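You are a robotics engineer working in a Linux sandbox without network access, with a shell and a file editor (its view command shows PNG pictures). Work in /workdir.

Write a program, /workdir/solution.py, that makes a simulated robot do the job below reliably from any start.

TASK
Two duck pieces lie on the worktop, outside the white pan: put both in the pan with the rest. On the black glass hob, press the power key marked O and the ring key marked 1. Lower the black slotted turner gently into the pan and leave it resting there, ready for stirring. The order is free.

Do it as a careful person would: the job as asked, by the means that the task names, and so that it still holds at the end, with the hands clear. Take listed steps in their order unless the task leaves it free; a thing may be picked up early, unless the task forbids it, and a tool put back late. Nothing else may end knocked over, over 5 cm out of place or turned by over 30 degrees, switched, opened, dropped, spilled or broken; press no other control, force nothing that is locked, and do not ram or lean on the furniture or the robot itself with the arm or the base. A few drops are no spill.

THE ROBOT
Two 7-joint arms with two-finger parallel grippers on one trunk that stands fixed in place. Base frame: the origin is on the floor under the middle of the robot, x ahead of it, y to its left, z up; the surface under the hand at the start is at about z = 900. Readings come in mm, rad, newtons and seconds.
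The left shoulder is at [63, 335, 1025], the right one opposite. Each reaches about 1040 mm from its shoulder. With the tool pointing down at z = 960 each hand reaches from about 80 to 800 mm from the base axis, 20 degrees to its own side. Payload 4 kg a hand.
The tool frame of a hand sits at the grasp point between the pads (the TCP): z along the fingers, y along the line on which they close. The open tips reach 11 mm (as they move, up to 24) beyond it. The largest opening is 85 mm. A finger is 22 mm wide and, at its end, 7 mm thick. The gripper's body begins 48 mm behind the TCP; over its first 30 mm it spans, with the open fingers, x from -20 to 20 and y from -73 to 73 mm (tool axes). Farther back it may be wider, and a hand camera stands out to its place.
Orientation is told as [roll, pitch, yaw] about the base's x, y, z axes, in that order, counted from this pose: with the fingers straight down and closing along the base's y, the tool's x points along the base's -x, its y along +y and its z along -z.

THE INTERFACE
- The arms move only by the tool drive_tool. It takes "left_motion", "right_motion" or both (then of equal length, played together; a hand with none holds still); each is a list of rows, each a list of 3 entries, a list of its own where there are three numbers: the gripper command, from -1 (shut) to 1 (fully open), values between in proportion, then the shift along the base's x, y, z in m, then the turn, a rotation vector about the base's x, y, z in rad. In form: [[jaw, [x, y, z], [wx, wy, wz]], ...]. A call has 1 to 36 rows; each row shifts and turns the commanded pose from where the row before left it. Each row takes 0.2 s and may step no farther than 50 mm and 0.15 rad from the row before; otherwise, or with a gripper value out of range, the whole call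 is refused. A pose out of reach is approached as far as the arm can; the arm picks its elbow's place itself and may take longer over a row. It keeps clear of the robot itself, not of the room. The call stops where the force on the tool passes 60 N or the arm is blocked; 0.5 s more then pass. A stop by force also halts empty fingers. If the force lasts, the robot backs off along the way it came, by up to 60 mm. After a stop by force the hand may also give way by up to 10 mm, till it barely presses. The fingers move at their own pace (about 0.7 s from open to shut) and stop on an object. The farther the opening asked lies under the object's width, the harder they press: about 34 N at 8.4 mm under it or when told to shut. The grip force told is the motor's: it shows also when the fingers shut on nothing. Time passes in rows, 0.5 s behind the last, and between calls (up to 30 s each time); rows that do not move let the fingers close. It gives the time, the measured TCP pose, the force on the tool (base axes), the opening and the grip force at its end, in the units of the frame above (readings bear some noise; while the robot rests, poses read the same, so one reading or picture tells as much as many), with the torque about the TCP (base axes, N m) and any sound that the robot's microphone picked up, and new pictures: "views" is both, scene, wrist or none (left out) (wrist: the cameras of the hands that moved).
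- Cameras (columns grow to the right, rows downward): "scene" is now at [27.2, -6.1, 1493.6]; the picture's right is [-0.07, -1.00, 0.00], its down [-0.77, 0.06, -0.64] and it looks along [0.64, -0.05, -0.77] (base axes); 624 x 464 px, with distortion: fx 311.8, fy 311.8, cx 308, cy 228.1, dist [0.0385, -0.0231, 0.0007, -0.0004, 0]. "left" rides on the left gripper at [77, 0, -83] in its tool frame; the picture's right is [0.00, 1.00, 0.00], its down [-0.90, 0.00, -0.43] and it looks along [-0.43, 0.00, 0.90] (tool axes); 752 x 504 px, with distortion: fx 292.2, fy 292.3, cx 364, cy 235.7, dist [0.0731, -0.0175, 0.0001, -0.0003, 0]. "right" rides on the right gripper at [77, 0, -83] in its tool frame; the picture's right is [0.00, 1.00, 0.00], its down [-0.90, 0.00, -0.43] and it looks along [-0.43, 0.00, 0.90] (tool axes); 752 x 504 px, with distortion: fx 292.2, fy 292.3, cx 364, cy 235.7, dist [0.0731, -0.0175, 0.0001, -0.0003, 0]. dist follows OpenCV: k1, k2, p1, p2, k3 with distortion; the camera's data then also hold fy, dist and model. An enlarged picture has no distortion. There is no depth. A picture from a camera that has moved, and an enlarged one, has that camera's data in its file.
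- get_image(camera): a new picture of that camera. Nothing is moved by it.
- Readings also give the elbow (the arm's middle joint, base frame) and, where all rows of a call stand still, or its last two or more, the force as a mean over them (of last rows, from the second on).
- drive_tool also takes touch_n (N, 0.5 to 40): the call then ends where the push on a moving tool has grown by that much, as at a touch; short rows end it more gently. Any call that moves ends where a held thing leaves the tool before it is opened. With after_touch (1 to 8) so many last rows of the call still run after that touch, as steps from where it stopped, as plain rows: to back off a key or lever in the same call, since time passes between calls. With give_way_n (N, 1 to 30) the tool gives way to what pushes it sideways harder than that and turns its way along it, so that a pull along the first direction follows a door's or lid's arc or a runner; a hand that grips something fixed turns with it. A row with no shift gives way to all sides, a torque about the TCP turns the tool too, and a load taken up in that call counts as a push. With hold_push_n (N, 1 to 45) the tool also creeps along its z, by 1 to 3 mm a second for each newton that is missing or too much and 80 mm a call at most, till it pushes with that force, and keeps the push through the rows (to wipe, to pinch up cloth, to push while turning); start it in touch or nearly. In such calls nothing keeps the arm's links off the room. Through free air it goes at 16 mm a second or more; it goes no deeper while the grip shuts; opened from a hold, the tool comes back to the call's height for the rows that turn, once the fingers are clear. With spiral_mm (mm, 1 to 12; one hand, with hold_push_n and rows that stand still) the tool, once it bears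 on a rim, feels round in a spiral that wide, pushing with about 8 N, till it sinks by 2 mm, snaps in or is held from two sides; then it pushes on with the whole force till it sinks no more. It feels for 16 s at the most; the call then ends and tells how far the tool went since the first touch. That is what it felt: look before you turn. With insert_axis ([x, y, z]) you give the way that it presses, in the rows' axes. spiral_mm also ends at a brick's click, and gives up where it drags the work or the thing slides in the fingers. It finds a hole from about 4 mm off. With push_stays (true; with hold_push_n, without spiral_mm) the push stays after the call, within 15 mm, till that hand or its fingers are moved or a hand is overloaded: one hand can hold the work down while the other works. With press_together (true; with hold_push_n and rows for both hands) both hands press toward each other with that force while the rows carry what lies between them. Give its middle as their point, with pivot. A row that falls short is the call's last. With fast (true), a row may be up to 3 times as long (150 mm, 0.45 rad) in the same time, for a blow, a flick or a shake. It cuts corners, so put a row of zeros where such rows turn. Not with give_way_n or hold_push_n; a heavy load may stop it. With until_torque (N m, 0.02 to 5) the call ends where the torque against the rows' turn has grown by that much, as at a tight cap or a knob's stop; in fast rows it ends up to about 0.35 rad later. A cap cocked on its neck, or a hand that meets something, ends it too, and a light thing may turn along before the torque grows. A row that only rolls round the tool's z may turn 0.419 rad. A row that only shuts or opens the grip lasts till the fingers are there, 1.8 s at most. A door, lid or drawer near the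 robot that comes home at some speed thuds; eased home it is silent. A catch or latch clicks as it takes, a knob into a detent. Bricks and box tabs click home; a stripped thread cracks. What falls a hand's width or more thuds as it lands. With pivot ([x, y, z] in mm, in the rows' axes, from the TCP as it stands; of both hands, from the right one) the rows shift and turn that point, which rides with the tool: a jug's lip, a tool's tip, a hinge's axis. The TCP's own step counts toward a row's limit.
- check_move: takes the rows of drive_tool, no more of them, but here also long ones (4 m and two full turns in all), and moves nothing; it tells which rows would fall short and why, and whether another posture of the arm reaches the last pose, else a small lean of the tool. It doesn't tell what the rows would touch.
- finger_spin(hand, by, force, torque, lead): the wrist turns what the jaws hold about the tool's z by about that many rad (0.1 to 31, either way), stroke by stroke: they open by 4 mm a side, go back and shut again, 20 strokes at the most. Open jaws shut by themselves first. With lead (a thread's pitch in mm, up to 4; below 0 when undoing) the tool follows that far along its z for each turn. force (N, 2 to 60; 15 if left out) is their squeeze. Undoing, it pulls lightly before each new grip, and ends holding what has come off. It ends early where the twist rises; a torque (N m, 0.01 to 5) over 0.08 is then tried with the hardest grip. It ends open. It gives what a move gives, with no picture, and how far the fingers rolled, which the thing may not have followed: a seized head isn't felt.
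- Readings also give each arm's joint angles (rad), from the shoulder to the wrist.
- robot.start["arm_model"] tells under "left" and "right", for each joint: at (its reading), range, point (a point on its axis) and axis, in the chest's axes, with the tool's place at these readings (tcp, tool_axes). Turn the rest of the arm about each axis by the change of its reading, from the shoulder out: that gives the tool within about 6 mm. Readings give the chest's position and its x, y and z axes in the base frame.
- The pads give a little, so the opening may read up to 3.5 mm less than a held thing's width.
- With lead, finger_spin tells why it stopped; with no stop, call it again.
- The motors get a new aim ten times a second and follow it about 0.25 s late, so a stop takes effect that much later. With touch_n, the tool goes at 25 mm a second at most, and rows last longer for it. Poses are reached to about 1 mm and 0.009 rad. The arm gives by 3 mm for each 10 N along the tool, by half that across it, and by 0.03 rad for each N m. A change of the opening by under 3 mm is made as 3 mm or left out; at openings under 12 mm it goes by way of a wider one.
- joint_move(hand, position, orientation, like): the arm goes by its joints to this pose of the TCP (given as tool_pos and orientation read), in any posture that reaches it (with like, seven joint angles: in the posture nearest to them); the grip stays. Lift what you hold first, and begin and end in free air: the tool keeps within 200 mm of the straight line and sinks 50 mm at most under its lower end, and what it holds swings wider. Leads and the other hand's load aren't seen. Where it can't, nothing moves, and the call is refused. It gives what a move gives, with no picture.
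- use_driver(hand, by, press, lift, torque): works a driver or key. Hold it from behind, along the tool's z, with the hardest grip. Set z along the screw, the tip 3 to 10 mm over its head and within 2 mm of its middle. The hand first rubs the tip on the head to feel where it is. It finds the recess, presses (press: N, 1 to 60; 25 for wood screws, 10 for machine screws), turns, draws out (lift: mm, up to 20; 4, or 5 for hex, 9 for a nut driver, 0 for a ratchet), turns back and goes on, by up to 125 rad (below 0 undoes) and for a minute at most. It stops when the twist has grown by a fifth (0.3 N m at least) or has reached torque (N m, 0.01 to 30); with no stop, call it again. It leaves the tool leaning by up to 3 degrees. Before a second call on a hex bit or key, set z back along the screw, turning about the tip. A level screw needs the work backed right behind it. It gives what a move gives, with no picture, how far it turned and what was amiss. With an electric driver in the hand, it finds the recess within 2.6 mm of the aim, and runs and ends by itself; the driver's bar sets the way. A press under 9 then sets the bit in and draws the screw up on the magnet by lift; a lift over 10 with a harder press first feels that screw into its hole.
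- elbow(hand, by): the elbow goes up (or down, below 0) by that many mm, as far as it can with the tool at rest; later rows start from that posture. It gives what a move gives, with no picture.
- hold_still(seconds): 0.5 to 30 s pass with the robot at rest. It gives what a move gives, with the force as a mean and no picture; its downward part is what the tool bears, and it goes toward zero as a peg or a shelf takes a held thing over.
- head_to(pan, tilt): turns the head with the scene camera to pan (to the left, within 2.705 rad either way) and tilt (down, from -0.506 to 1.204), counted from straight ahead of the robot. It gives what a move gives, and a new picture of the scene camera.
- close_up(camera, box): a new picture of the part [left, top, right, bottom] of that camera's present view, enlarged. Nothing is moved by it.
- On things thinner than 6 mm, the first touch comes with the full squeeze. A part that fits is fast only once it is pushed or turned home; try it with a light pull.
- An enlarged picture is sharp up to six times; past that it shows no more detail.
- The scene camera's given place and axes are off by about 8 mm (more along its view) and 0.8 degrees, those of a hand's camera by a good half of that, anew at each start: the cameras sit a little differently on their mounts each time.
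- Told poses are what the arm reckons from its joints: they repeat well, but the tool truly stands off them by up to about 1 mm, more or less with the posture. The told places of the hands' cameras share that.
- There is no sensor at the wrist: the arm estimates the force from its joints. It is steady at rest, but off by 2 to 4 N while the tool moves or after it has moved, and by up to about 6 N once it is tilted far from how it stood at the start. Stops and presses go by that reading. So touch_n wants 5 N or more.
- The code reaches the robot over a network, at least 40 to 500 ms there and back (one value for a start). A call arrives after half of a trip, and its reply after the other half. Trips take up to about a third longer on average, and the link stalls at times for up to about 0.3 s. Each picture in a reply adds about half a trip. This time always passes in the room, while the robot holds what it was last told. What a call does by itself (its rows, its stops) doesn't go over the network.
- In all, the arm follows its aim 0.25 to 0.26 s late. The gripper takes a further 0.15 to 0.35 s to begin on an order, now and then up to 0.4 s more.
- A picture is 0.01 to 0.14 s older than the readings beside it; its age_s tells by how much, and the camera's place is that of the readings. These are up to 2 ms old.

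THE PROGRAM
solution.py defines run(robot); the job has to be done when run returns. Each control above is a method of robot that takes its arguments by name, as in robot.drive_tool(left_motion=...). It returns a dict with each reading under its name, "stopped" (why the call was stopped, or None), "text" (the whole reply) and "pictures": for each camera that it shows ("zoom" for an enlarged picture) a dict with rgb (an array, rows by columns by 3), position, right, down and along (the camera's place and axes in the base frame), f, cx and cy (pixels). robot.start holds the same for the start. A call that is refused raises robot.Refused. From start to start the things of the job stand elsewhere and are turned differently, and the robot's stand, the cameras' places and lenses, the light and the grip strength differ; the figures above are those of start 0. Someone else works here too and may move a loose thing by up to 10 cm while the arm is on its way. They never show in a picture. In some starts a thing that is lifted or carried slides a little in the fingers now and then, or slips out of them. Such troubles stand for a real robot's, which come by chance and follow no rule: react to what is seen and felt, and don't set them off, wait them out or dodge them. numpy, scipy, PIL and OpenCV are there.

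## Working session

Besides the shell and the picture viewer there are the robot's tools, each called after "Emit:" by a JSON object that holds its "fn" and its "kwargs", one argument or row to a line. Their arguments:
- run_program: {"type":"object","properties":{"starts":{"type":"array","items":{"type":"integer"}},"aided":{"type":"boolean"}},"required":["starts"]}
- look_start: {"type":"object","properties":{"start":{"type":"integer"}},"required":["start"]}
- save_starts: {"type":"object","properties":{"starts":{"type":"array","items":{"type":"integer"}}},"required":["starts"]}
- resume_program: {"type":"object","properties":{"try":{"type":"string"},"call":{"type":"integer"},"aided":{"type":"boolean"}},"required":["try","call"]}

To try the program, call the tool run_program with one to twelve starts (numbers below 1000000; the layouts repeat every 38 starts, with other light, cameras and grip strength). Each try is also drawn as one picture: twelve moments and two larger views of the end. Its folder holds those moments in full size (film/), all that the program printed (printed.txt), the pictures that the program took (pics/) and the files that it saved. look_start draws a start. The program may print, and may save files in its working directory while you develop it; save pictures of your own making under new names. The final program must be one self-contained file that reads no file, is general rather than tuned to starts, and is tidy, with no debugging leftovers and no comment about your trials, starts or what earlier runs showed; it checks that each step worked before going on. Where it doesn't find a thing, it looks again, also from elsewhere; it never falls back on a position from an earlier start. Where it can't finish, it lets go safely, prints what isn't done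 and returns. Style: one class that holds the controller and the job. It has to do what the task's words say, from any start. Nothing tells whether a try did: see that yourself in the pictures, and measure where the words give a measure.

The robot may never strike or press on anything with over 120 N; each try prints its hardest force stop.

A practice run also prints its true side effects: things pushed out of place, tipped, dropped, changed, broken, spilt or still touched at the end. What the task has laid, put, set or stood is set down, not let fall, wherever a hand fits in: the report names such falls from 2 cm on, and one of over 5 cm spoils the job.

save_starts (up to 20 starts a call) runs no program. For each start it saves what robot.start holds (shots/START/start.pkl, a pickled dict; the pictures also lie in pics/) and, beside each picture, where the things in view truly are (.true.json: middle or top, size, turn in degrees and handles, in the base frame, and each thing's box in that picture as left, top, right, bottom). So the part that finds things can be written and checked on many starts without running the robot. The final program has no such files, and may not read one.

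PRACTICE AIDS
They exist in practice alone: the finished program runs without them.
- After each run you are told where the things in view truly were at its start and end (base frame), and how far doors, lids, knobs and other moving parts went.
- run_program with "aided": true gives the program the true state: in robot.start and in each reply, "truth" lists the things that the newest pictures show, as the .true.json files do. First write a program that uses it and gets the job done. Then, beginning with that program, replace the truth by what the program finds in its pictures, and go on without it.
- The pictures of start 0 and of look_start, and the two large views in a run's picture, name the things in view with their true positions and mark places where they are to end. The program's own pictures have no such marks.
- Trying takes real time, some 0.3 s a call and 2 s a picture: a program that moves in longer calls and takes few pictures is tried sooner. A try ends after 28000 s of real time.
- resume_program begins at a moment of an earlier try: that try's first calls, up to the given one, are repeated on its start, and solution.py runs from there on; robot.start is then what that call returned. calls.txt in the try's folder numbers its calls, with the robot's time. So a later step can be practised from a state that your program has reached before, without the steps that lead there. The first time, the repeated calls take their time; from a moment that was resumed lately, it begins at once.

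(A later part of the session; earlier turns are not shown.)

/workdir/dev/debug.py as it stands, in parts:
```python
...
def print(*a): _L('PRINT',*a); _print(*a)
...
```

```bash
cd /workdir; sed -n 330,700p dev/main.py
```

```text
    def picture(self, camera, around=None, half=None):
        """A new picture; with around and half, enlarged to that patch of the worktop."""
        if around is None:
            shot = self.whole[camera] = self.note(self.robot.get_image(camera=camera))["pictures"][camera]
        else:
            corners = around + np.array(list(product((-1, 1), (-1, 1), (0,)))) * (*half, 0)
            columns, rows = self.project(self.whole[camera], corners)
            height, width = self.whole[camera]["rgb"].shape[:2]
            box = [max(columns.min(), 0), max(rows.min(), 0), min(columns.max(), width), min(rows.max(), height)]
            shot = self.note(self.robot.close_up(camera=camera, box=[int(v) for v in box]))["pictures"]["zoom"]
        shot = dict(shot, rgb=shot["rgb"] / self.white[camera])
        if camera in SIDE:
            shot["gripper"] = (*self.pose(camera), self.readings[camera + "_grip_width"], bool(self.taken_at[camera]))
        return shot

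    def top_view(self, shot, centre, half, cell, relief=None):
        """The picture laid on the level of centre, or on heights relief(places): colours, what is seen, places."""
        steps = [np.arange(-int(h / cell), int(h / cell) + 1) * cell for h in half]
        places = centre + np.stack(np.meshgrid(*steps, [0.0], indexing="ij"), axis=-1)[:, :, 0]
        if relief:
            places[..., 2] = relief(places)
        columns, rows = self.project(shot, places)
        rgb = shot["rgb"].astype(np.float32)
        seen = (columns > 1) & (rows > 1) & (columns < rgb.shape[1] - 2) & (rows < rgb.shape[0] - 2)
        if "gripper" in shot:
            place, rotation, opening, holding = shot["gripper"]
            eye, rays = (shot["position"] - place) @ rotation, (places - shot["position"]) @ rotation
            tips = TIP_REACH + (14 if holding else 6) - 12.5 * (opening / FULL_OPENING) ** 2.5
            gap = -10 if holding else opening / 2 - 6
            for x in (-14, 0, 26 if holding else 16):
                hit = eye + rays * ((x - eye[0]) / np.minimum(rays[..., :1], -1e-6))
                aside, ahead = np.abs(hit[..., 1]), hit[..., 2]
                inner = gap - 0.8 * np.maximum(-22 - ahead, 0)
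                outer = opening / 2 + 18 + 0.9 * (tips - ahead)
                seen &= ~((ahead < tips) & (aside > inner) & (aside < outer)) & (ahead > -44)
        view = cv2.remap(rgb, columns.astype(np.float32), rows.astype(np.float32), cv2.INTER_LINEAR,
                         borderMode=cv2.BORDER_REPLICATE)
        return view, seen, places

    @staticmethod
    def disc(diameter, cell):
        size = 2 * max(int(diameter / cell / 2), 1) + 1
        return cv2.getStructuringElement(cv2.MORPH_ELLIPSE, (size, size))

    @staticmethod
    def redness(view):
        return (view[..., 0] - view[..., 1]) / (view[..., 0] + view[..., 1] + 25)

    def match(self, evidence, seen, places, shape, size, headings=(0.0,), scales=(1.0,), allowed=True):
        """Where, among the allowed cells, a shape fits best: (score, place, heading).

        shape(along, across) gives the cells where evidence should be 1, and one or more sets where it
        should be 0. The score is the least difference of their means; unseen cells don't count.
        """
        cell = places[1, 0, 0] - places[0, 0, 0]
        steps = np.arange(-int(size / cell), int(size / cell) + 1) * cell
        x, y = np.meshgrid(steps, steps, indexing="ij")
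        seen = seen.astype(np.float32)
        evidence = (evidence.astype(np.float32) - 0.5) * seen
        best = (-np.inf, None, None)
        for heading, scale in product(headings, scales):
            cos, sin = np.cos(heading) / scale, np.sin(heading) / scale
            on, *offs = shape(x * cos + y * sin, y * cos - x * sin)
            kernels = np.array([on / on.sum() - off / off.sum() for off in offs], np.float32)
            fit = np.min([cv2.filter2D(evidence, -1, kernel, borderType=cv2.BORDER_CONSTANT) for kernel in kernels], 0)
            share = cv2.filter2D(seen, -1, np.abs(kernels).mean(axis=0) / 2, borderType=cv2.BORDER_CONSTANT)
            fit *= allowed / np.sqrt(np.maximum(share, 0.4))
            peak = np.unravel_index(fit.argmax(), fit.shape)
            if fit[peak] > best[0]:
                best = (float(fit[peak]), places[peak], heading)
        return best

    # ------------------------------------------------------------------ finding things

    def find_pan(self, shot, near, half, cell):
        """The pan is bright inside its thin black rim."""
        view, seen, places = self.top_view(shot, np.r_[near[:2], PAN_RIM], half, cell)
        grey = view[..., :2].mean(axis=2)
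        bright = grey / (cv2.dilate(grey, self.disc(20, cell)) + 20)

        def rim(along, across):
            out = np.hypot(along, across) - PAN_RADIUS
            return (out > -7 - 2 * cell) & (out < -3 - cell / 2), np.abs(out) < 1 + cell / 2

        return self.match(bright, seen, places, rim, 165, scales=np.arange(0.97, 1.031, 0.01))

    def find_bowl(self, shot, near, half, cell):
        """The steel bowl shows as a circle of edges with plain worktop round it."""
        view, seen, places = self.top_view(shot, np.r_[near[:2], BOWL_RIM], half, cell)
        edges = ndimage.gaussian_gradient_magnitude(np.log(view[..., 1] + 20), 0.8)

        def rim(along, across):
            out = np.hypot(along, across) - BOWL_RADIUS
            return np.abs(out + 1) < 1.5 + cell / 2, (out > 3 + 2 * cell) & (out < 12 + 3 * cell)

        return self.match(np.minimum(edges / 0.1, 1), seen, places, rim, 135, scales=np.arange(0.96, 1.041, 0.02))

    def find_panel(self, shot, near, half, cell, headings):
        """The row of white rings on the black glass."""
        view, seen, places = self.top_view(shot, np.r_[near[:2], GLASS + 1], half, cell)
        grey = view.min(axis=2)
        ground = cv2.morphologyEx(grey, cv2.MORPH_OPEN, self.disc(26, cell))
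        marks = np.clip((grey - ground) / (3 * ground + 70), 0, 1)

        def rings(along, across):
            out = np.min([np.hypot(along, across - key) for key in KEYS.values()], axis=0) - KEY_RADIUS
            on = np.abs(out + 0.4 * cell - 0.5) < 0.4 + 0.6 * cell
            return on, (out > 1.5 + cell) & (out < 6 + 2 * cell) & (along > -9)

        return self.match(marks, seen, places, rings, 155, headings, scales=(0.98, 1.0, 1.02))

    def match_turner(self, dark, seen, places, near, within, headings):
        """The turner's outline, with lighter ground on both sides and its middle within this far of near."""
        cell = places[1, 0, 0] - places[0, 0, 0]

        def outline(along, across):
            width = np.interp(along, TURNER_ALONG, TURNER_HALF_WIDTH)
            out = np.maximum(np.abs(across) - width, np.abs(along + 3) - 163)
            round_it = (out > cell / 2) & (out < 12 + cell)
            return (out < 0) / (width + 10), round_it & (across > 0), round_it & (across < 0)

        allowed = np.linalg.norm((places - near)[..., :2], axis=2) < within
        return self.match(dark, seen, places, outline, 185, headings, allowed=allowed)

    def find_turner(self, shot, near, within, cell, headings, relief=None):
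        """On the worktop it is much darker than the ground nearby, also in shade."""
        view, seen, places = self.top_view(shot, near, (within + 185, within + 185), cell, relief)
        grey = view.max(axis=2) * seen
        ground = np.maximum(cv2.morphologyEx(grey, cv2.MORPH_CLOSE, self.disc(90, cell)), 0.4 * grey.max())
        dark = np.clip((0.75 - (grey + 12) / (ground + 12)) / 0.4, 0, 1)
        return self.match_turner(dark, seen, places, near, within, headings)

    def find_turner_in_pan(self, shot):
        """Inside the rim it is the only black thing."""
        view, seen, places = self.top_view(shot, self.pan - 15 * UP, (315, 315), 2)
        seen &= np.linalg.norm((places - self.pan)[..., :2], axis=2) < PAN_RADIUS - 12
        grey = view.max(axis=2)
        dark = np.clip((0.3 - grey / np.percentile(grey[seen], 80)) / 0.2, 0, 1)
        return self.match_turner(dark, seen, places, self.pan, 130, np.arange(0, 360, 3) * DEG)

    def find_ducks(self, shot, near, half, cell):
        """Middles and outlines of the meat-red lumps outside the pan and the bowl, the nearest first."""
        view, seen, places = self.top_view(shot, np.r_[near[:2], WORKTOP + DUCK_HEIGHT / 2], half, cell)
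        view = cv2.GaussianBlur(view, (0, 0), 0.7)
        red, surplus = self.redness(view), view[..., 0] - view[..., 1]
        flesh = (surplus > 20) & (red < 0.5) & (view[..., 1] - view[..., 2] < 0.4 * surplus)
        meat = (red > 0.09) & (surplus > 14) & seen
        # White fat and glare show no red, but the thin line of skin round them is redder than its ground.
        redder = [cv2.morphologyEx(tint, cv2.MORPH_TOPHAT, self.disc(9, cell)) for tint in (red, surplus)]
        bright = seen & (view[..., 0] > 0.6 * np.percentile(view[..., 0], 90))
        skin = (redder[0] > 0.02) & (redder[1] > 8) & bright & ndimage.binary_dilation(meat, self.disc(44, cell))
        whole = cv2.morphologyEx((meat | skin).astype(np.uint8), cv2.MORPH_CLOSE, self.disc(9, cell))
        solid = cv2.morphologyEx(ndimage.binary_fill_holes(whole).astype(np.uint8), cv2.MORPH_OPEN, self.disc(7, cell))
        labels, count = ndimage.label(solid)
        ducks = []
        for label in range(1, count + 1):
            lump = labels == label
            if not 200 < lump.sum() * cell ** 2 < 3200 or (lump & meat).sum() * cell ** 2 < 60:
                continue
            if np.median(surplus[lump & meat]) < 28 or flesh[lump & meat].mean() < 0.25:
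                continue
            piece = whole & cv2.dilate(lump.astype(np.uint8), self.disc(24, cell))
            outline = cv2.convexHull(places[piece > 0, :2].astype(np.float32))
            narrow, wide = sorted(cv2.minAreaRect(outline)[1])
            moments = cv2.moments(outline)
            centre = np.array([moments["m10"] / moments["m00"], moments["m01"] / moments["m00"], places[0, 0, 2]])
            ray = centre - shot["position"]
            hidden = [np.linalg.norm((centre + ray * (rim[2] - centre[2]) / ray[2] - rim)[:2]) < radius
                      for rim, radius in ((self.pan, PAN_RADIUS), (self.bowl, BOWL_RADIUS + 8)) if rim is not None]
            if narrow > 14 and wide < 85 and centre[0] < self.pan[0] - 40 and not any(hidden):
                ducks.append((centre, outline[:, 0]))
        return sorted(ducks, key=lambda duck: np.linalg.norm(duck[0][:2] - near[:2]))

    # ------------------------------------------------------------------ looking round

    def views(self):
        """Pictures of the worktop: from the head with the hands out of the way, then from the hands."""
        for pan, tilt in HEAD_VIEWS:
            for hand in SIDE:
                self.park(hand)
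            if np.abs(np.subtract(self.readings["head pan, tilt"], (pan, tilt))).max() > 0.02:
                self.note(self.robot.head_to(pan=pan, tilt=tilt))
            yield self.picture("scene")
        for hand in SIDE:
            shot = self.look_down(hand, AHEAD + (0, SIDE[hand] * 200, 0), HOVER + 160, least_tilt=25)
            self.park(hand)
            yield shot

    def look_down(self, hand, place, height, least_tilt=0):
        """A hand camera's picture of a place, with the TCP above it at this height."""
        self.rise(hand, HOVER - 30)
        self.move(hand, *self.within_reach(hand, np.r_[place[:2], height], least_tilt))
        return self.picture(hand)

    def find_fixtures(self):
        """Find the pan, the keys and the bowl roughly, and give the hands their roles."""
        for shot in self.views():
            pan_score, pan, _ = self.find_pan(shot, AHEAD, (400, 560), 3)
            panel_score, *panel = self.find_panel(shot, AHEAD, (300, 500), 2, np.arange(-12, 13, 3) * DEG)
            if pan_score > 0.15 and panel_score > 0.3:
                self.pan, self.panel = pan, panel
                score, bowl, _ = self.find_bowl(shot, AHEAD, (400, 620), 3)
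                self.bowl = bowl if score > 0.28 and np.linalg.norm(bowl - pan) > 250 else None
                self.main, self.helper = ("right", "left") if pan[1] < 0 else ("left", "right")
                self.refine_bowl()
                return True
        return False

    def refine_bowl(self):
        """The gripper may have to work right beside the bowl, so fix its place from close by."""
        if self.bowl is not None:
            hand = "left" if self.bowl[1] > 0 else "right"
            back = 45 * self.unit(self.bearing(hand, self.bowl))
            shot = self.look_down(hand, self.bowl - back, BOWL_RIM + 130, least_tilt=25)
            score, bowl, _ = self.find_bowl(shot, self.bowl, (190, 190), 1.5)
            if score > 0.3 and np.linalg.norm(bowl - self.bowl) < 80:
                self.bowl = bowl
            self.park(hand)

    def look_over_pan(self, hand, back=35.0, least_tilt=30, height=PAN_RIM + 125):
        """Fix the pan's place with the TCP this far back from its middle, and give the picture."""
        place = self.pan - back * self.unit(self.bearing(hand, self.pan))
        shot = self.look_down(hand, place, height, least_tilt)
        score, pan, _ = self.find_pan(shot, self.pan, (290, 290), 1.5)
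        if score < 0.2:
            raise Trouble("the pan's rim isn't in view")
        self.pan = pan
        return shot

    def map_pan(self):
        """Note what lies where in the pan; tell by how many square mm the meat has grown."""
        self.opening[self.main] = FULL_OPENING
        shot = self.look_over_pan(self.main)
        view, seen, _ = self.top_view(shot, np.r_[self.pan[:2], PAN_FLOOR + 17], (160, 160), 1)
        floor = np.linalg.norm(PAN_CELLS, axis=2) < 122
        smooth = cv2.GaussianBlur(view, (0, 0), 1)
        red, yellow = self.redness(smooth), self.redness(smooth[..., 1:])
        meat = ((red > 0.15) | (red - 0.5 * yellow > 0.03)).astype(np.uint8)
        meat = cv2.morphologyEx(meat, cv2.MORPH_CLOSE, self.disc(5, 1))
        meat = cv2.morphologyEx(meat, cv2.MORPH_OPEN, self.disc(9, 1))
        before, self.meat = self.meat, ((meat > 0) | ~seen) & floor

        between = floor & ~ndimage.binary_dilation(self.meat, self.disc(9, 1))
        level = np.log(view[..., 1] + 20)
        rough = np.sqrt(cv2.GaussianBlur((level - cv2.GaussianBlur(level, (0, 0), 2)) ** 2, (0, 0), 2))
        grains = between & (rough > 0.045)
        oil = between & (red < 0.08) & (yellow > np.percentile(yellow[between & ~grains], 25) + 0.1)
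        oil = ndimage.binary_opening(oil, self.disc(9, 1))
        self.loose = (0.15 * grains + 1.2 * ndimage.gaussian_filter(1.0 * grains, 22)
                      + 1.5 * ndimage.binary_dilation(oil, self.disc(30, 1)))
        if before is None:
            return 0
        return int(ndimage.binary_opening(self.meat & ~before, self.disc(9, 1)).sum())

    # ------------------------------------------------------------------ the duck pieces

    def plan_duck_grip(self, hand, shot, ducks):
        """Across the piece's narrowest way, with room for the fingers: (place, rotation, width).

        The fingertips go down to the worktop, since a piece's sloping sides squeeze out of a higher grip.
        """
        centre, outline = ducks[0]
        ray = centre - shot["position"]
        smear = 0.6 * DUCK_HEIGHT * ray[:2] / ray[2]
        view, seen, places = self.top_view(shot, centre, (70, 70), 2)
        grey = view.max(axis=2)
        offsets = places[..., :2] - centre[:2]
        outside = Delaunay(1.15 * (outline - centre[:2])).find_simplex(offsets) < 0
        things = [offsets[seen & outside & (grey < 0.3 * np.percentile(grey, 80))]]
        things += [other - centre[:2] for _, other in ducks[1:] for _ in range(10)]
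        things = np.vstack(things)
        plans = []
        for twist, tilt in product(range(-120, 121, 5), (0, 10, 20, 30)):
            rotation = self.attitude(self.bearing(hand, centre) + twist * DEG, tilt * DEG)
            across = rotation[:2, 1]
            width = np.ptp(outline @ across) - abs(smear @ across)
            opening = min(width + DUCK_MARGIN, FULL_OPENING)
            place = np.r_[centre[:2], WORKTOP + 0.8 + 11 * np.sin(tilt * DEG)] - TIP_REACH * rotation[:, 2]
            place[:2] += 7 * rotation[:2, 2]
            if not all(self.reaches(hand, np.r_[place[:2], z], rotation) for z in (place[2], HOVER - 30)):
                continue
            beside = np.abs(things @ (across[1], -across[0])) < 16
            crowd = np.sum(beside & (np.abs(things @ across) < opening / 2 + 16))
            cost = (width + 0.15 * tilt + 0.02 * abs(twist) + min(0.3 * crowd, 20)
                    + 2 * max(8 - self.clearance(place, rotation, opening), 0)
                    + 8 * sum(abs(across @ failed) > 0.94 for failed in self.failed_grips))
            plans.append((cost, (place, rotation, width)))
        if not plans:
            raise Trouble("the duck piece is out of reach")
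        return min(plans, key=lambda plan: plan[0])[1]

    def pick_duck(self, hand, centre, back, height):
        """Look, line up, look again and take the piece; tell its width, or None if none is seen."""
        shot = self.look_down(hand, centre - back * self.unit(self.bearing(hand, centre)), height)
        for lined_up in (False, True, True, True):
            ducks = self.find_ducks(shot, centre, (160, 160), 1)
            if not ducks:
                return None
            moved = np.linalg.norm((ducks[0][0] - centre)[:2])
            if lined_up and moved < 15:
                break
            centre = ducks[0][0]
            place, rotation, width = self.plan_duck_grip(hand, shot, ducks)
            self.opening[hand] = min(width + DUCK_MARGIN, FULL_OPENING)
            self.move(hand, np.r_[place[:2], HOVER - 30], rotation)
            shot = self.picture(hand)
        else:
            raise Trouble("the duck piece doesn't stay where it was seen")
        place[:2] += (ducks[0][0] - centre)[:2]
        self.reach_down(hand, place, rotation)
        self.close_lightly(hand, (14, min(width + 9, FULL_OPENING - JAW_STEP)))
        width = self.confirm_grasp(hand, (13, 55))
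        force = self.readings[hand + "_gripper_force"]
        self.failed_grips.append(rotation[:2, 1])
        self.rise(hand, HOVER - 30)
        if self.readings[hand + "_gripper_force"] < min(0.6 * force, LIGHT_GRIP):
            raise Trouble("it is creeping out of the fingers")
        self.failed_grips.clear()
        return width

    def plan_duck_spot(self, hand, width):
        """The pose that sets the held piece on bare floor, away from the grains and oil that it would stir up.

        A fingertip that lands on other meat would be pushed aside, so the fingers need room too.
        """
        taken = self.meat | (np.linalg.norm(PAN_CELLS, axis=2) > 112)
        crowd = 3 * taken + self.loose + 0.6 * np.exp(-ndimage.distance_transform_edt(~taken) / 3)
        x, y = np.mgrid[-50:51, -50:51]
        plans = []
        for twist in range(-60, 61, 15):
            heading = self.bearing(hand, self.pan) + twist * DEG
            along, across = x * np.cos(heading) + y * np.sin(heading), y * np.cos(heading) - x * np.sin(heading)
            piece = (along / 22) ** 2 + (across / (width / 2 + 4)) ** 2 < 1
            fingers = (np.abs(along + 2) < 15) & (np.abs(across) < width / 2 + 11)
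            overlap = cv2.filter2D(crowd, -1, np.maximum(1.3 * piece, fingers))
            hollows = (overlap == ndimage.minimum_filter(overlap, 15)) & ~taken
            for cell, tilt in product(zip(*np.nonzero(hollows)), range(15, 51, 5)):
                rotation = self.attitude(heading, tilt * DEG)
                place = np.r_[self.pan[:2] + PAN_CELLS[cell], PAN_FLOOR + 21] - 11 * rotation[:, 2]
                if self.reaches(hand, np.r_[place[:2], HOVER - 30], rotation):
                    plans.append((overlap[cell] + 3 * tilt + 0.3 * abs(twist), (place, rotation)))
        if not plans:
            raise Trouble("the pan is out of reach")
        return min(plans, key=lambda plan: plan[0])[1]

    def place_duck(self, hand, width):
        """See from outside the rim that the pan is still there, then go in low and set the piece down."""
        mapped = self.pan
        self.look_over_pan(hand, back=PAN_RADIUS + 50, least_tilt=45, height=HOVER)
        if np.linalg.norm(self.pan - mapped) < 20:
            self.pan = mapped
        place, rotation = self.plan_duck_spot(hand, width)
        toward_rim = max(np.linalg.norm((place - self.pan)[:2]) - 45, 0)
        self.move(hand, place + (32 + toward_rim / 2) * UP, rotation, step=25)
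        self.lower(hand, place[2], near_enough=12)
        self.release(hand, 10)
        self.rise(hand, HOVER - 30)

    def next_duck(self, missed, thorough):
        """Where a piece lies outside the pan, if one is seen, and a close look that hasn't missed it yet.

        The thicker piece goes first, while there is most room in the pan.
        """
        for shot in self.views():
            ducks = self.find_ducks(shot, AHEAD - (70, 0, 0), (380, 520), 2)
            for centre, _ in sorted(ducks, key=lambda duck: -min(cv2.minAreaRect(duck[1])[1])):
                misses = sum(np.linalg.norm(centre - other) < 25 for other in missed)
                if misses < len(CLOSE_LOOKS):
                    return centre, CLOSE_LOOKS[misses]
            if not thorough:
```

```bash
cd /workdir; sed -n 700,1000p dev/main.py; cat dev/exp.py; cat dev/debug.py; cat dev/resume_head.py
```

```text
            if not thorough:
                break
        return None, None

    def put_ducks_in_pan(self):
        """Done when two pieces have arrived in the pan and none is seen outside it."""
        arrived, missed, carried = 0, [], False
        for _ in range(14):
            try:
                if carried or self.meat is None:
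                    arrived += self.map_pan() > 200
                    carried = False
                centre, look = self.next_duck(missed, thorough=arrived < 2)
                if centre is None:
                    return arrived >= 2
                near = np.linalg.norm((centre - self.shoulder[self.main])[:2]) < 800
                hand = self.main if near else self.helper
                width = self.pick_duck(hand, centre, *look)
                if width is None:
                    missed.append(centre)
                else:
                    carried = True
                    self.place_duck(hand, width)
                if hand != self.main:
                    self.park(hand)
            except Trouble as trouble:
                print("Duck piece:", trouble)
                self.let_go_safely()
        return False

    # ------------------------------------------------------------------ the keys

    def on_panel(self, along_row):
        centre, heading = self.panel
        return centre + along_row * self.unit(heading + 90 * DEG)

    def read_hob(self, hand):
        """Fix the keys' place from close by; give the red digits beside the three ring keys."""
        centre, heading = self.panel
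        for back in (55, 20, 100):
            self.rise(hand, HOVER)
            self.move(hand, np.r_[centre[:2], HOVER] - back * self.unit(heading), self.attitude(heading, KEY_TILT))
            shot = self.picture(hand)
            score, *panel = self.find_panel(shot, centre, (75, 210), 0.75, heading + np.arange(-3, 3.1, 0.75) * DEG)
            if score > 0.28:
                break
        else:
            raise Trouble("the keys aren't in view")
        self.panel = panel
        shot = self.picture(hand, self.on_panel(KEYS["2"] + DIGIT_BESIDE_KEY), (40, 85))
        views = [self.top_view(shot, self.on_panel(KEYS[ring] + DIGIT_BESIDE_KEY), (14, 11), 0.5)[0] for ring in "123"]
        return [np.clip((view[..., 0] - view[..., 1:].max(axis=2) - 20) / 60, 0, 1) for view in views]

    @staticmethod
    def hob_state(digits):
        """Whether the display is lit, and whether ring 1 shows other than the idle rings' zero."""
        lit = [digit.sum() > 40 for digit in digits]
        if sum(lit) < 2:
            return False, False
        likeness = [cv2.matchTemplate(np.pad(digits[0], 8), idle, cv2.TM_CCORR_NORMED).max() for idle in digits[1:]]
        return True, lit[0] and max(likeness) < 0.8

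    def press(self, hand, key, force, beyond):
        """One short press with the lowest edge of the shut fingertips, this far beyond the key's middle."""
        self.opening[hand] = 0.0
        ahead, rotation = self.unit(self.panel[1]), self.attitude(self.panel[1], KEY_TILT)
        above = self.on_panel(KEYS[key]) + beyond * ahead + 14 * UP - rotation @ (-11, 0, TIP_REACH)
        clear = above + 45 * UP - 45 * ahead
        self.move(hand, clear, rotation)
        self.move(hand, above, step=15)
        self.drive(hand, [self.row(hand, -2 * UP)] * int(12 + force / 3), touch_n=force, after_touch=1)
        self.move(hand, above, step=15)
        self.move(hand, clear, step=25)
        self.opening[hand] = FULL_OPENING

    def switch_on_ring(self):
        """Press the power key, then ring key 1; a key is pressed again, harder, only if it didn't take."""
        presses = {key: [(8, -1), (14, -6), (20, 4), (38, -1)] for key in "O1"}
        for _ in range(12):
            try:
                powered, ring_on = self.hob_state(self.read_hob(self.main))
                key = "1" if powered else "O"
                if ring_on or not presses[key]:
                    return ring_on
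                self.press(self.main, key, *presses[key].pop(0))
            except Trouble as trouble:
                print("Hob:", trouble)
                self.let_go_safely()
        return False

    # ------------------------------------------------------------------ the turner

    def plan_turner_grip(self, centre, heading):
        """(hand, pose, opening, final): final if that hold can go on to lay the turner in the pan.

        In a tight place the hand comes down off to one side, and a finger draws the handle in.
        """
        ahead, left = self.unit(heading), self.unit(heading + 90 * DEG)
        plans = []
        for hand, along, tilt, back in product(SIDE, (-130, -100, -80, -60, -45, -35, -25),
                                               (0, 15, 25, 35, 40, 45), (0, 180)):
            rotation = self.attitude(heading + back * DEG, tilt * DEG)
            place = centre + along * ahead - 16 * rotation[:, 2]
            place[2] = WORKTOP + 1 + np.abs(rotation[2]) @ (11, 0, TIP_REACH)
            if not (self.reaches(hand, place, rotation) and self.reaches(hand, np.r_[place[:2], HOVER], rotation)):
                continue
            final = hand == self.main and not back and tilt >= 35 and -60 <= along <= -35
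            for aside in range(-24, 25, 8):
                pose, opening = (place + aside * left, rotation), TURNER_OPENING + 1.5 * abs(aside)
                cost = (60 * (not final) + 0.3 * abs(along + 45) + 0.3 * abs(tilt - (37 if final else 20))
                        + 0.6 * abs(aside) + 8 * max(14 - self.clearance(*pose, opening), 0))
                plans.append((cost, (hand, pose, opening, final)))
        if not plans:
            raise Trouble("the turner is out of reach")
        return min(plans, key=lambda plan: plan[0])[1]

    @staticmethod
    def turner_relief(centre, ahead):
        """The heights of the turner's edges where it lies on the worktop, as a function of places."""
        return lambda places: WORKTOP + 4 + np.interp((places - centre) @ ahead, TURNER_ALONG, TURNER_UNDERSIDE)

    def spot_turner(self, shot, centre):
        """The turner's middle and the way its blade points, from a hand camera."""
        near = np.r_[centre[:2], WORKTOP + 13]
        score, centre, heading = self.find_turner(shot, near, 140, 3, np.arange(0, 360, 4) * DEG)
        for cell, spread in ((2, 4 * DEG), (1.25, 2 * DEG)):
            headings = heading + np.linspace(-spread, spread, 9)
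            relief = self.turner_relief(centre, self.unit(heading))
            score, centre, heading = self.find_turner(shot, centre, 30, cell, headings, relief)
        if score < 0.4:
            raise Trouble("the turner isn't where it was seen")
        return centre, heading

    def turner_shift(self, hand, centre, heading):
        """How far along its length the gripped turner lies from where it was seen before."""
        shot, ahead, found = self.picture(hand), self.unit(heading), centre
        headings = heading + np.arange(-3, 3.1, 1.5) * DEG
        for within in (115, 30):
            found = self.find_turner(shot, found, within, 1.5, headings, self.turner_relief(found, ahead))[1]
        return (found - centre) @ ahead

    def pick_turner(self, centre, heading):
        """Take the turner by its handle: (hand, final, the hand's pose in the turner's own frame)."""
        hand = self.plan_turner_grip(centre, heading)[0]
        shot = self.look_down(hand, centre, HOVER + 85, least_tilt=25)
        centre, heading = self.spot_turner(shot, centre)
        for _ in range(4):
            hand, (place, rotation), opening, final = self.plan_turner_grip(centre, heading)
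            self.park(self.helper if hand == self.main else self.main)
            self.move(hand, np.r_[place[:2], HOVER], rotation)
            planned = self.frame(np.r_[centre[:2], WORKTOP], heading)
            centre, heading = self.spot_turner(self.picture(hand), centre)
            lying = self.frame(np.r_[centre[:2], WORKTOP], heading)
            hold = self.relative((place, rotation), planned)
            if np.linalg.norm(lying[0] - planned[0]) < 18 and np.abs(lying[1] - planned[1]).max() < 0.08:
                break
        else:
            raise Trouble("the turner doesn't stay where it was seen")
        place, rotation = self.absolute(hold, lying)
        self.opening[hand] = opening
        self.move(hand, np.r_[place[:2], HOVER - 15], rotation)
        self.reach_down(hand, place, rotation)
        self.set_opening(hand, 0.0)
        self.confirm_grasp(hand, (10, 28))
        if final and not GRIP_SLACK[0] < self.turner_shift(hand, centre, heading) < GRIP_SLACK[1]:
            self.release(hand, 18)
            raise Trouble("the fingers hold it in the wrong place")
        hold = hold[0] * (1, 0, 1), hold[1]
        self.lift_turner(hand, hold)
        return hand, final, hold

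    def lift_turner(self, hand, hold):
        """Draw it out from under any rim or handle first, where it would catch."""
        place, rotation = self.pose(hand)
        edges = np.vstack([np.c_[TURNER_ALONG, side * TURNER_HALF_WIDTH, TURNER_UNDERSIDE] for side in (-1, 1)])
        edges = place + (edges - hold[0]) @ hold[1] @ rotation.T

        def cost(shift):
            room = [self.clearance(place + share * shift, rotation, 20) for share in (0.5, 1)]
            return np.linalg.norm(shift) + 20 * max(12 - min(self.gap(edges + shift), *room), 0)

        shift = min((np.array([x, y, 0.0]) for x, y in product(range(-100, 101, 10), repeat=2)), key=cost)
        if shift.any():
            self.move(hand, place + shift + 6 * UP, step=10)
            self.taken_at[hand] = place + shift, rotation
        self.move(hand, np.r_[(place + shift)[:2], HOVER], step=15)

    def relay_turner(self, hand, hold):
        """Lay the turner on the strip before the hob, where the main hand can take it the right way."""
        side = SIDE[self.helper]
        lying = self.frame(np.array([self.panel[0][0] - 160, side * 130, WORKTOP]), side * 60 * DEG)
        self.set_down(hand, *self.absolute(hold, lying))

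    def plan_turner_rest(self, hand, hold):
        """Where the blade lies lowest with the handle on the rim: that point of the rim, heading, pitch."""
        radius = np.linalg.norm(PAN_CELLS, axis=2)
        ground = np.maximum(np.interp(radius, (112, 135, PAN_RADIUS), (PAN_FLOOR, PAN_FLOOR + 22, PAN_RIM)),
                            PAN_FLOOR + 24 * self.meat)
        along = np.repeat(np.arange(-30, 165, 5), 7)
        across = np.tile(np.linspace(-1, 1, 7), len(along) // 7) * np.interp(along, TURNER_ALONG, TURNER_HALF_WIDTH)
        under = np.interp(along, TURNER_ALONG, TURNER_UNDERSIDE) - TURNER_ON_RIM[2]
        lever = along - TURNER_ON_RIM[0]
        plans = []
        for twist, aside in product(range(-50, 51, 5), range(-25, 26, 5)):
            heading = self.bearing(hand, self.pan) + twist * DEG
            ahead, left = self.unit(heading), self.unit(heading + 90 * DEG)
            rim = aside * left - np.sqrt(PAN_RADIUS ** 2 - aside ** 2) * ahead
            cells = rim + lever[:, None] * ahead + across[:, None] * left
            below = ndimage.map_coordinates(ground, (cells[:, :2] - PAN_CELLS[0, 0]).T, order=0, mode="nearest")
            pitch = np.arcsin(np.min((PAN_RIM + under - below) / lever))
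            place, rotation = self.absolute(hold, self.resting(rim, heading, pitch + BLADE_FIRST))
            if self.reaches(hand, place + 70 * UP, rotation):
                plans.append((-pitch / DEG + 0.04 * abs(twist) + 0.06 * abs(aside), (rim, heading, pitch)))
        if not plans:
            raise Trouble("the pan is out of reach")
        return min(plans, key=lambda plan: plan[0])[1]

    def resting(self, rim, heading, pitch):
        """The turner's frame with its handle on the rim, at this offset from the pan's middle."""
        place, rotation = self.frame(self.pan + rim, heading, pitch)
        return place - rotation @ TURNER_ON_RIM, rotation

    def lay_turner_in_pan(self, hand, hold):
        """Lower it blade first till the handle meets the rim, and let go."""
        self.look_over_pan(hand, back=80, least_tilt=35)
        rim, heading, pitch = self.plan_turner_rest(hand, hold)
        place, rotation = self.absolute(hold, self.resting(rim, heading, pitch + BLADE_FIRST))
        self.move(hand, place + 70 * UP, rotation, step=25)
        self.move(hand, place + 40 * UP, step=10)
        self.lower(hand, place[2] - 18)
        self.release(hand, 18)
        self.move(hand, self.pose(hand)[0] + 60 * UP - 15 * self.unit(heading), step=15)

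    def turner_rests_in_pan(self):
        """Whether its blade and its middle are seen well inside the rim."""
        self.opening[self.main] = FULL_OPENING
        back = 60 * self.unit(self.bearing(self.main, self.pan))
        shot = self.look_down(self.main, self.pan - back, PAN_RIM + 135, least_tilt=30)
        score, centre, heading = self.find_turner_in_pan(shot)
        inside = [np.linalg.norm((centre + along * self.unit(heading) - self.pan)[:2]) for along in (-20, 150)]
        return score > 0.35 and inside[0] < PAN_RADIUS - 25 and inside[1] < PAN_RADIUS - 10

    def locate_turner(self):
        """The turner's middle and heading, if it is seen outside the pan."""
        for shot in self.views():
            score, centre, heading = self.find_turner(shot, AHEAD, 400, 3, np.arange(0, 360, 4) * DEG)
            if score > 0.45 and np.linalg.norm((centre - self.pan)[:2]) > PAN_RADIUS:
                return centre, heading
        return None

    def put_turner_in_pan(self):
        for _ in range(9):
            try:
                if self.meat is None:
                    self.map_pan()
                lying = self.locate_turner()
                if lying is None:
                    return self.turner_rests_in_pan()
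                hand, final, hold = self.pick_turner(*lying)
                if not final:
                    self.relay_turner(hand, hold)
                    continue
                self.lay_turner_in_pan(hand, hold)
                if self.turner_rests_in_pan():
                    return True
            except Trouble as trouble:
                print("Turner:", trouble)
                self.let_go_safely()
        return False

    # ------------------------------------------------------------------ the job

    def run(self):
        steps = {"the duck pieces put in the pan": self.put_ducks_in_pan,
                 "the turner laid in the pan": self.put_turner_in_pan,
                 "the power key and ring key 1 pressed": self.switch_on_ring}
        undone = list(steps)
        try:
            if self.find_fixtures():
                for name, step in steps.items():
                    if step():
                        undone.remove(name)
            else:
                print("The pan and the hob's keys weren't found.")
        except (Trouble, self.robot.Refused) as trouble:
            print("Stopped:", trouble)
        self.let_go_safely()
        print("Not done: " + "; ".join(undone) if undone else "All done.")


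def run(robot):
    Cook(robot).run()


def run(robot):
    import time
    t0=time.time()
    c=Cook(robot); out=open('trials.txt','w')
    c.main,c.helper='right','left'; h='right'
    c.park('left'); c.park('right'); c.note(robot.head_to(pan=0.,tilt=.85)); c.picture('scene')
    truth=c.readings['truth']
    c.pan=np.array([t for t in truth if 'casserole' in t['name']][0]['centre']); c.pan[2]=PAN_RIM
    c.panel=(np.array([c.pan[0]-261,c.pan[1]-12,906]),0.)
    rng=np.random.default_rng(int(robot.start['left_tool_pos'][0]*10))
    def close(hand,widths):
        c.set_opening(hand,widths[1]-3)
        goal=widths[1]-3
        while c.readings[h+'_gripper_force']<0.7 and goal>14:
            goal-=1.0; c.set_opening(hand,goal+4.1,goal)
        ws=[c.readings[h+'_grip_width']]
        for k in range(132):
            if time.time()-t0>limit: break
            w0=float(np.median(ws[-5:])); u=rng.uniform(1.0,5.0); g=w0-u
            p='AEMS'[k%4]
            if p=='A': c.set_opening(h,w0+3.5); t=c.readings['time']; c.set_opening(h,w0+7,g)
            if p=='E': c.set_opening(h,w0+10); t=c.readings['time']; c.set_opening(h,g)
            if p=='S': c.set_opening(h,max(w0+1,g+3.1)+3.1); c.set_opening(h,max(w0+1,g+3.1)); t=c.readings['time']; c.set_opening(h,g)
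            if p=='M':
                c.set_opening(h,w0+5); t=c.readings['time']; c.opening[h]=g
                c.drive(h,[c.row(h,(0.3*s,0,0)) for s in (1,-1,1,-1)*2])
            one=c.readings[h+'_grip_width'],c.readings[h+'_gripper_force'],c.readings['time']-t
            c.note(robot.hold_still(seconds=1.0))
            w,f=c.readings[h+'_grip_width'],c.readings[h+'_gripper_force']
            print(name,p,'%.2f %.2f %.1f %.1f %.2f %.1f %.1f'%(w0,g,*one,w,f),file=out,flush=True)
            ws.append(w+f/14 if f>.6 else g)
        c.set_opening(h,goal+18)
        raise Trouble('done')
    c.close_lightly=close
    for name,size,limit in (('thin',[36,30,29],900),('wedge',[31,39,25],1800)):
        T=[t for t in truth if t['name']=='duck piece' and t['size']==size]
        try:
            c.opening[h]=FULL_OPENING
            c.pick_duck(h,np.array(T[0]['centre']),25,HOVER+20)
        except Trouble as t: print(name,t)
        c.rise(h,HOVER)


# ---- debug wrapper (development only)
import pickle as _pk, time as _tm, functools as _ft, traceback as _tb
_log=[]; _shots=[]; _T0=_tm.time()
def _L(*a): _log.append(' '.join(str(x) for x in a))
def _r(v):
    if isinstance(v,dict): return 'shot%s'%v.get('id','')
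    if isinstance(v,np.ndarray):
        if v.shape==(3,3):
            h,r,p=Rotation.from_matrix(v@CAMERA_AHEAD).as_euler('ZXY',degrees=True); return 'R(%.0f,%.0f,%.0f)'%(h,-p,r)
        return '['+','.join('%.0f'%x for x in v)+']' if v.ndim==1 and v.size<4 else '~'
    if isinstance(v,(list,tuple)): return '('+' '.join(_r(x) for x in v)+')'
    if isinstance(v,(float,np.floating)): return '%.2f'%v
    return str(v)
def _wrap(name):
    f=getattr(Cook,name)
    def g(self,*a,**k):
        t=_tm.process_time()
        r=f(self,*a,**k)
        _L('  ',name,_r([x for x in a if isinstance(x,(str,dict))]),'->',_r(r),'cpu%.1f'%(_tm.process_time()-t)); return r
    setattr(Cook,name,g)
for _n in ['find_pan','find_bowl','find_panel','find_turner','find_turner_in_pan','find_ducks','plan_duck_grip','plan_duck_spot','plan_turner_grip','plan_turner_rest','turner_rests_in_pan','turner_shift','map_pan']: _wrap(_n)
_hs=Cook.hob_state
def _hob(d):
    r=_hs(d); _L('   hob',[int(x.sum()) for x in d],[round(float(cv2.matchTemplate(np.pad(d[0],8),i,cv2.TM_CCORR_NORMED).max()),2) for i in d[1:]],r); return r
Cook.hob_state=staticmethod(_hob)
_pic=Cook.picture
def _picture(self,camera,*a):
    s=_pic(self,camera,*a); s['id']=len(_shots)
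    _shots.append(dict(s,rgb=cv2.imencode('.jpg',np.clip(s['rgb']*self.white[camera]+.5,0,255).astype(np.uint8),[1,97])[1],white=self.white[camera],camera=camera,truth=self.readings.get('truth'),pan=self.pan,bowl=self.bowl,panel=self.panel,caller=_tb.extract_stack()[-3].name+'/'+_tb.extract_stack()[-2].name))
    return s
Cook.picture=_picture
class _Rob:
    def __init__(s,r): s.r=r; s.start=r.start; s.Refused=r.Refused; s.n=0
    def __getattr__(s,name):
        f=getattr(s.r,name)
        def g(**k):
            if _tm.time()-_T0>5400: raise RuntimeError('real time guard')
            try: o=f(**k)
            except s.Refused as e: _L('REFUSED',name,str(e)[:300]); raise
            s.n+=1
            if o.get('time',0)>800: raise RuntimeError('sim time guard')
            if name=='joint_move':
                h=k['hand']; _L(s.n,'%.0fs'%o['time'],'rt%.0f'%(_tm.time()-_T0),h[0],'joint_move',o[h+'_tool_pos'],'q',np.round(o[h+'_joint angles'],1).tolist(),o['stopped'] or '')
            if name=='drive_tool':
                h='left' if 'left_motion' in k else 'right'
                who=[x.name for x in _tb.extract_stack()[:-1] if x.name not in ('drive','g')][-2:]
                _L(s.n,'%.0fs'%o['time'],'rt%.0f'%(_tm.time()-_T0),h[0],'/'.join(who),len(k[h+'_motion']),o[h+'_tool_pos'],'F',o[h+'_ft_force'],'w',o[h+'_grip_width'],'g',o[h+'_gripper_force'],'q',np.round(o[h+'_joint angles'],1).tolist(),(o['stopped'] or '')[:150],[l for l in o['text'].split('\n') if 'sound' in l or 'heard' in l] or '')
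            for t in o.get('truth',[]):
                if t['name']=='slotted turner' or (t['name']=='duck piece' and t['size'] in ([36,30,29],[31,39,25])):
                    key=t['name']+str(t['size']); v=(t['centre'],t['yaw'],t['tilt'],t['foot_top_z'])
                    if s.__dict__.get(key)!=v: s.__dict__[key]=v; _L('      TRUE',t['name'][:7],t['size'][0],*v)
            return o
        return g
_print=print
def print(*a): _L('PRINT',*a); _print(*a)
def run(robot):
    try: Cook(_Rob(robot)).run()
    except Exception: _L(_tb.format_exc()); raise
    finally:
        open('log.txt','w').write('\n'.join(_log)+'\n'); _pk.dump(_shots,open('shots.pkl','wb'))


def resumed(robot):
    c=Cook.__new__(Cook); c.robot=robot; c.readings=dict(robot.start)
    c.opening={h:float(c.readings[h+'_grip_width']) for h in SIDE}; c.taken_at=dict.fromkeys(SIDE)
    c.shoulder={'left':np.array([63.,335,1025]),'right':np.array([63.,-335,1025])}
    c.white={k:np.ones(3) for k in ('scene','left','right')}; c.whole={}
    c.main,c.helper='right','left'; c.pan=c.bowl=c.panel=c.meat=c.loose=None
    return c
```

```bash
cd /workdir; ls; ls -d */ | head -30; cat dev/t42.py; ls tries 2>/dev/null | tail -30
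```

```text
dev
pics
runs
shots
solution.py
start0
dev/
pics/
runs/
shots/
start0/
import glob,sys,collections,numpy as np
run=sys.argv[1]
R=[]
for f in sorted(glob.glob(f'runs/{run}_start*/trials.txt')):
    for l in open(f):
        a=l.split(); R.append((f.split('start')[1].split('/')[0],a[0],a[1],*map(float,a[2:])))
print(len(R))
def spike(r): return max(r[6],r[9])>4.5*max(r[8]-r[4],0)+4
for lo in np.arange(1,5,.5):
    row=[]
    for p in 'AEMS':
        S=[r for r in R if r[2]==p and lo<=r[3]-r[4]<lo+.5]
        row.append('%s %d/%d'%(p,sum(map(spike,S)),len(S)))
    S=[r for r in R if lo<=r[3]-r[4]<lo+.5]
    print(lo,*row,'g',np.percentile([r[9] for r in S],[10,50,90,100]).round(1),'late',sum(abs(r[9]-r[6])>2 for r in S))
print([ (r[2],round(r[3]-r[4],1),round(r[5]-r[4],1),r[6],r[7],round(r[8]-r[4],1),r[9]) for r in R if abs(r[9]-r[6])>2][:40])
```

```bash
cd /workdir; cat > dev/t43.py <<'E'
import glob,sys,collections,numpy as np
R=[]
for f in sorted(glob.glob('runs/049_start*/trials.txt')):
    for l in open(f):
        a=l.split(); R.append((f.split('start')[1].split('/')[0],a[0],a[1],*map(float,a[2:])))
def spike(r): return max(r[6],r[9])>4.5*max(r[8]-r[4],0)+4
for r in sorted(R,key=lambda r:r[3]-r[4]):
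    if spike(r): print(r[:3],'u %.2f'%(r[3]-r[4]),'first w-g %.1f f %.1f t %.2f'%(r[5]-r[4],r[6],r[7]),'later w-g %.1f f %.1f'%(r[8]-r[4],r[9]))
E
python3 dev/t43.py; ls runs | tail -30; head -5 runs/048_start*/trials.txt | head -40; cat dev/t41.py
```

```text
('119', 'wedge', 'A') u 1.05 first w-g 0.1 f 20.4 t 1.40 later w-g 0.1 f 14.1
('80', 'wedge', 'S') u 1.05 first w-g -0.7 f 25.2 t 1.30 later w-g 0.9 f 2.8
('119', 'wedge', 'A') u 1.06 first w-g 0.9 f 13.1 t 3.00 later w-g -0.4 f 26.6
('66', 'wedge', 'S') u 1.13 first w-g -0.4 f 32.6 t 1.30 later w-g 1.2 f 3.1
('115', 'thin', 'A') u 1.16 first w-g -0.3 f 31.7 t 1.60 later w-g 0.1 f 0.6
('119', 'wedge', 'S') u 1.16 first w-g -0.3 f 28.3 t 1.50 later w-g 1.3 f 3.9
('66', 'wedge', 'S') u 1.21 first w-g -0.5 f 33.1 t 1.30 later w-g 1.1 f 2.0
('80', 'wedge', 'A') u 1.29 first w-g 0.2 f 17.9 t 1.50 later w-g 1.0 f 2.2
('66', 'thin', 'S') u 1.31 first w-g 0.0 f 39.2 t 1.30 later w-g 0.8 f 3.9
('80', 'thin', 'S') u 1.31 first w-g -0.0 f 28.0 t 1.40 later w-g 1.2 f 3.4
('115', 'wedge', 'S') u 1.34 first w-g -0.1 f 28.5 t 1.40 later w-g 1.5 f 3.7
('66', 'thin', 'S') u 1.34 first w-g 0.1 f 38.5 t 1.40 later w-g 0.9 f 4.2
('115', 'wedge', 'E') u 1.35 first w-g 0.7 f 14.1 t 1.40 later w-g 1.5 f 3.8
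('115', 'thin', 'S') u 1.42 first w-g 0.3 f 31.0 t 1.40 later w-g 1.1 f 3.8
('115', 'thin', 'S') u 1.45 first w-g -0.0 f 32.7 t 1.50 later w-g 1.2 f 2.7
('66', 'wedge', 'S') u 1.49 first w-g -0.5 f 34.8 t 1.30 later w-g 0.3 f 0.6
('115', 'thin', 'S') u 1.53 first w-g 0.8 f 11.5 t 1.40 later w-g 1.6 f 3.7
('119', 'wedge', 'E') u 1.57 first w-g -0.7 f 27.5 t 1.60 later w-g 0.6 f 2.9
('119', 'thin', 'A') u 1.59 first w-g 2.2 f 0.0 t 2.30 later w-g 0.4 f 34.6
('66', 'thin', 'S') u 1.75 first w-g 0.2 f 42.6 t 1.30 later w-g 1.0 f 4.6
('115', 'thin', 'S') u 1.77 first w-g 1.1 f 11.1 t 1.50 later w-g 0.3 f 32.8
('115', 'wedge', 'S') u 1.77 first w-g 0.9 f 11.6 t 1.40 later w-g 1.7 f 3.9
('119', 'thin', 'S') u 1.78 first w-g 1.1 f 12.8 t 1.60 later w-g 1.1 f 8.4
('66', 'thin', 'S') u 1.78 first w-g 0.9 f 14.2 t 1.30 later w-g 1.3 f 5.8
('66', 'thin', 'E') u 1.81 first w-g 0.9 f 15.4 t 1.20 later w-g 1.3 f 5.0
('66', 'thin', 'S') u 1.82 first w-g -0.9 f 35.1 t 1.30 later w-g 0.3 f 1.5
('66', 'wedge', 'E') u 1.83 first w-g 1.2 f 13.2 t 1.20 later w-g 0.8 f 1.9
('66', 'wedge', 'S') u 1.84 first w-g 0.9 f 15.0 t 1.30 later w-g 0.9 f 9.4
('66', 'thin', 'E') u 1.86 first w-g 1.4 f 16.3 t 1.10 later w-g 1.4 f 5.9
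('119', 'wedge', 'A') u 1.88 first w-g 0.4 f 18.0 t 1.60 later w-g 1.4 f 3.2
('66', 'wedge', 'E') u 1.88 first w-g 1.0 f 16.1 t 1.20 later w-g 1.0 f 12.3
('66', 'thin', 'A') u 1.89 first w-g 0.5 f 42.3 t 1.60 later w-g 1.3 f 5.9
('66', 'wedge', 'A') u 2.08 first w-g 1.7 f 16.0 t 1.20 later w-g 2.1 f 7.0
('66', 'thin', 'A') u 2.12 first w-g 0.5 f 42.5 t 2.10 later w-g 0.5 f 42.4
('66', 'thin', 'M') u 2.15 first w-g 1.3 f 16.5 t 3.00 later w-g 1.7 f 6.4
('66', 'thin', 'E') u 2.23 first w-g 1.1 f 16.5 t 1.00 later w-g 1.5 f 5.0
('66', 'thin', 'E') u 3.12 first w-g 1.0 f 15.8 t 1.20 later w-g 0.2 f 0.9
038_start110
038_start111
038_start113
038_start114
038_start115
038_start116
038_start117
038_start118
038_start119
038_start120
038_start121
039_start115
040_start119
041_start115
042_start119
043_start115
044_start115
045_start115
046_start115
047_start119
048_start115
048_start119
048_start66
048_start80
048_start83
048_start92
049_start115
049_start119
049_start66
049_start80
==> runs/048_start115/trials.txt <==
thin 0 A 20.21 20.51 20.8 0.0 1.70 -1.0 924.6
thin 0 E 20.51 19.90 20.4 1.7 1.40 -0.9 924.6
thin 0 M 19.90 20.00 20.8 0.9 1.80 -0.9 924.6
thin 0 A 20.00 19.68 20.4 1.9 1.80 -0.9 924.6
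thin 0 E 19.68 19.80 20.8 1.2 1.30 -0.9 924.6

==> runs/048_start119/trials.txt <==
thin 0 A 20.38 20.62 20.8 1.2 1.70 -0.4 924.1
thin 0 E 20.62 19.71 20.1 6.0 2.30 -0.5 924.2
thin 0 M 19.71 20.25 20.5 0.8 2.00 -0.4 924.2
thin 0 A 20.25 19.88 20.5 0.4 1.70 -0.4 924.2
thin 0 E 19.88 19.96 20.5 0.1 1.20 -0.3 924.2

==> runs/048_start66/trials.txt <==
thin 0 A 19.59 19.53 19.6 0.2 2.00 -0.6 924.2
thin 0 E 19.53 19.21 19.6 0.0 1.20 -0.5 924.2
thin 0 M 19.21 19.26 19.6 0.1 1.80 -0.5 924.2
thin 0 A 19.26 18.60 19.2 1.9 1.70 -0.5 924.2
thin 0 E 18.60 18.80 19.2 0.7 1.20 -0.6 924.2

==> runs/048_start80/trials.txt <==
thin 0 A 19.76 19.69 20.8 2.1 1.60 1.1 924.3
thin 0 E 19.69 19.73 20.4 2.6 1.30 1.1 924.3
thin 0 M 19.73 20.13 20.8 1.2 1.70 1.1 924.3
thin 0 A 20.13 19.47 20.4 2.4 1.40 1.1 924.3
thin 0 E 19.47 19.67 20.4 2.5 1.30 1.2 924.3

==> runs/048_start83/trials.txt <==
thin 0 A 19.80 20.18 20.9 0.3 1.40 1.2 924.8
thin 0 E 20.18 19.21 20.5 2.0 2.00 0.3 924.4
thin 0 M 19.21 19.17 20.5 3.0 1.60 0.4 924.4
thin 0 A 19.17 19.62 20.5 1.1 1.60 0.2 924.4
thin 0 E 19.62 18.70 20.5 5.1 1.20 0.3 924.4

==> runs/048_start92/trials.txt <==
thin 0 A 19.93 19.96 20.8 1.4 1.50 0.6 925.3
thin 0 E 19.96 19.61 20.4 1.8 1.20 0.4 925.3
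thin 0 M 19.61 19.20 26.4 1.1 2.30 0.2 925.3
thin 0 A 19.20 18.96 20.4 4.3 1.90 0.5 925.4
import glob,sys,collections,numpy as np
run=sys.argv[1]
B=collections.defaultdict(lambda:[0,0,[]]); dts=collections.defaultdict(list)
for f in sorted(glob.glob(f'runs/{run}_start*/trials.txt')):
    for name in ('thin','wedge'):
        R=[(l.split()[2],*map(float,l.split()[3:])) for l in open(f) if l.startswith(name)]
        for i,r in enumerate(R):
            p,prev,goal,w,g,dt=r[:6]
            dts[p].append((dt,w-goal>2.8))
            nb=[x[3]+x[4]/12 for x in R[max(i-5,0):i] if .6<x[4]<6 and x[3]-x[2]<2.6]
            if len(nb)<2 or p=='M': continue
            u=np.median(nb)-goal
            b=B[np.floor(u/.2)*.2]; b[0]+=g>6.5; b[1]+=1
            if g<=6.5 and w-goal<2.8: b[2].append(g)
for u in sorted(B): print('%.1f'%u,B[u][:2],np.percentile(B[u][2],[10,50,90]).round(1) if B[u][2] else '')
for p in dts: d=np.array(dts[p]); print(p,np.percentile(d[:,0],[10,50,90]),'unfinished',d[:,1].sum())
```

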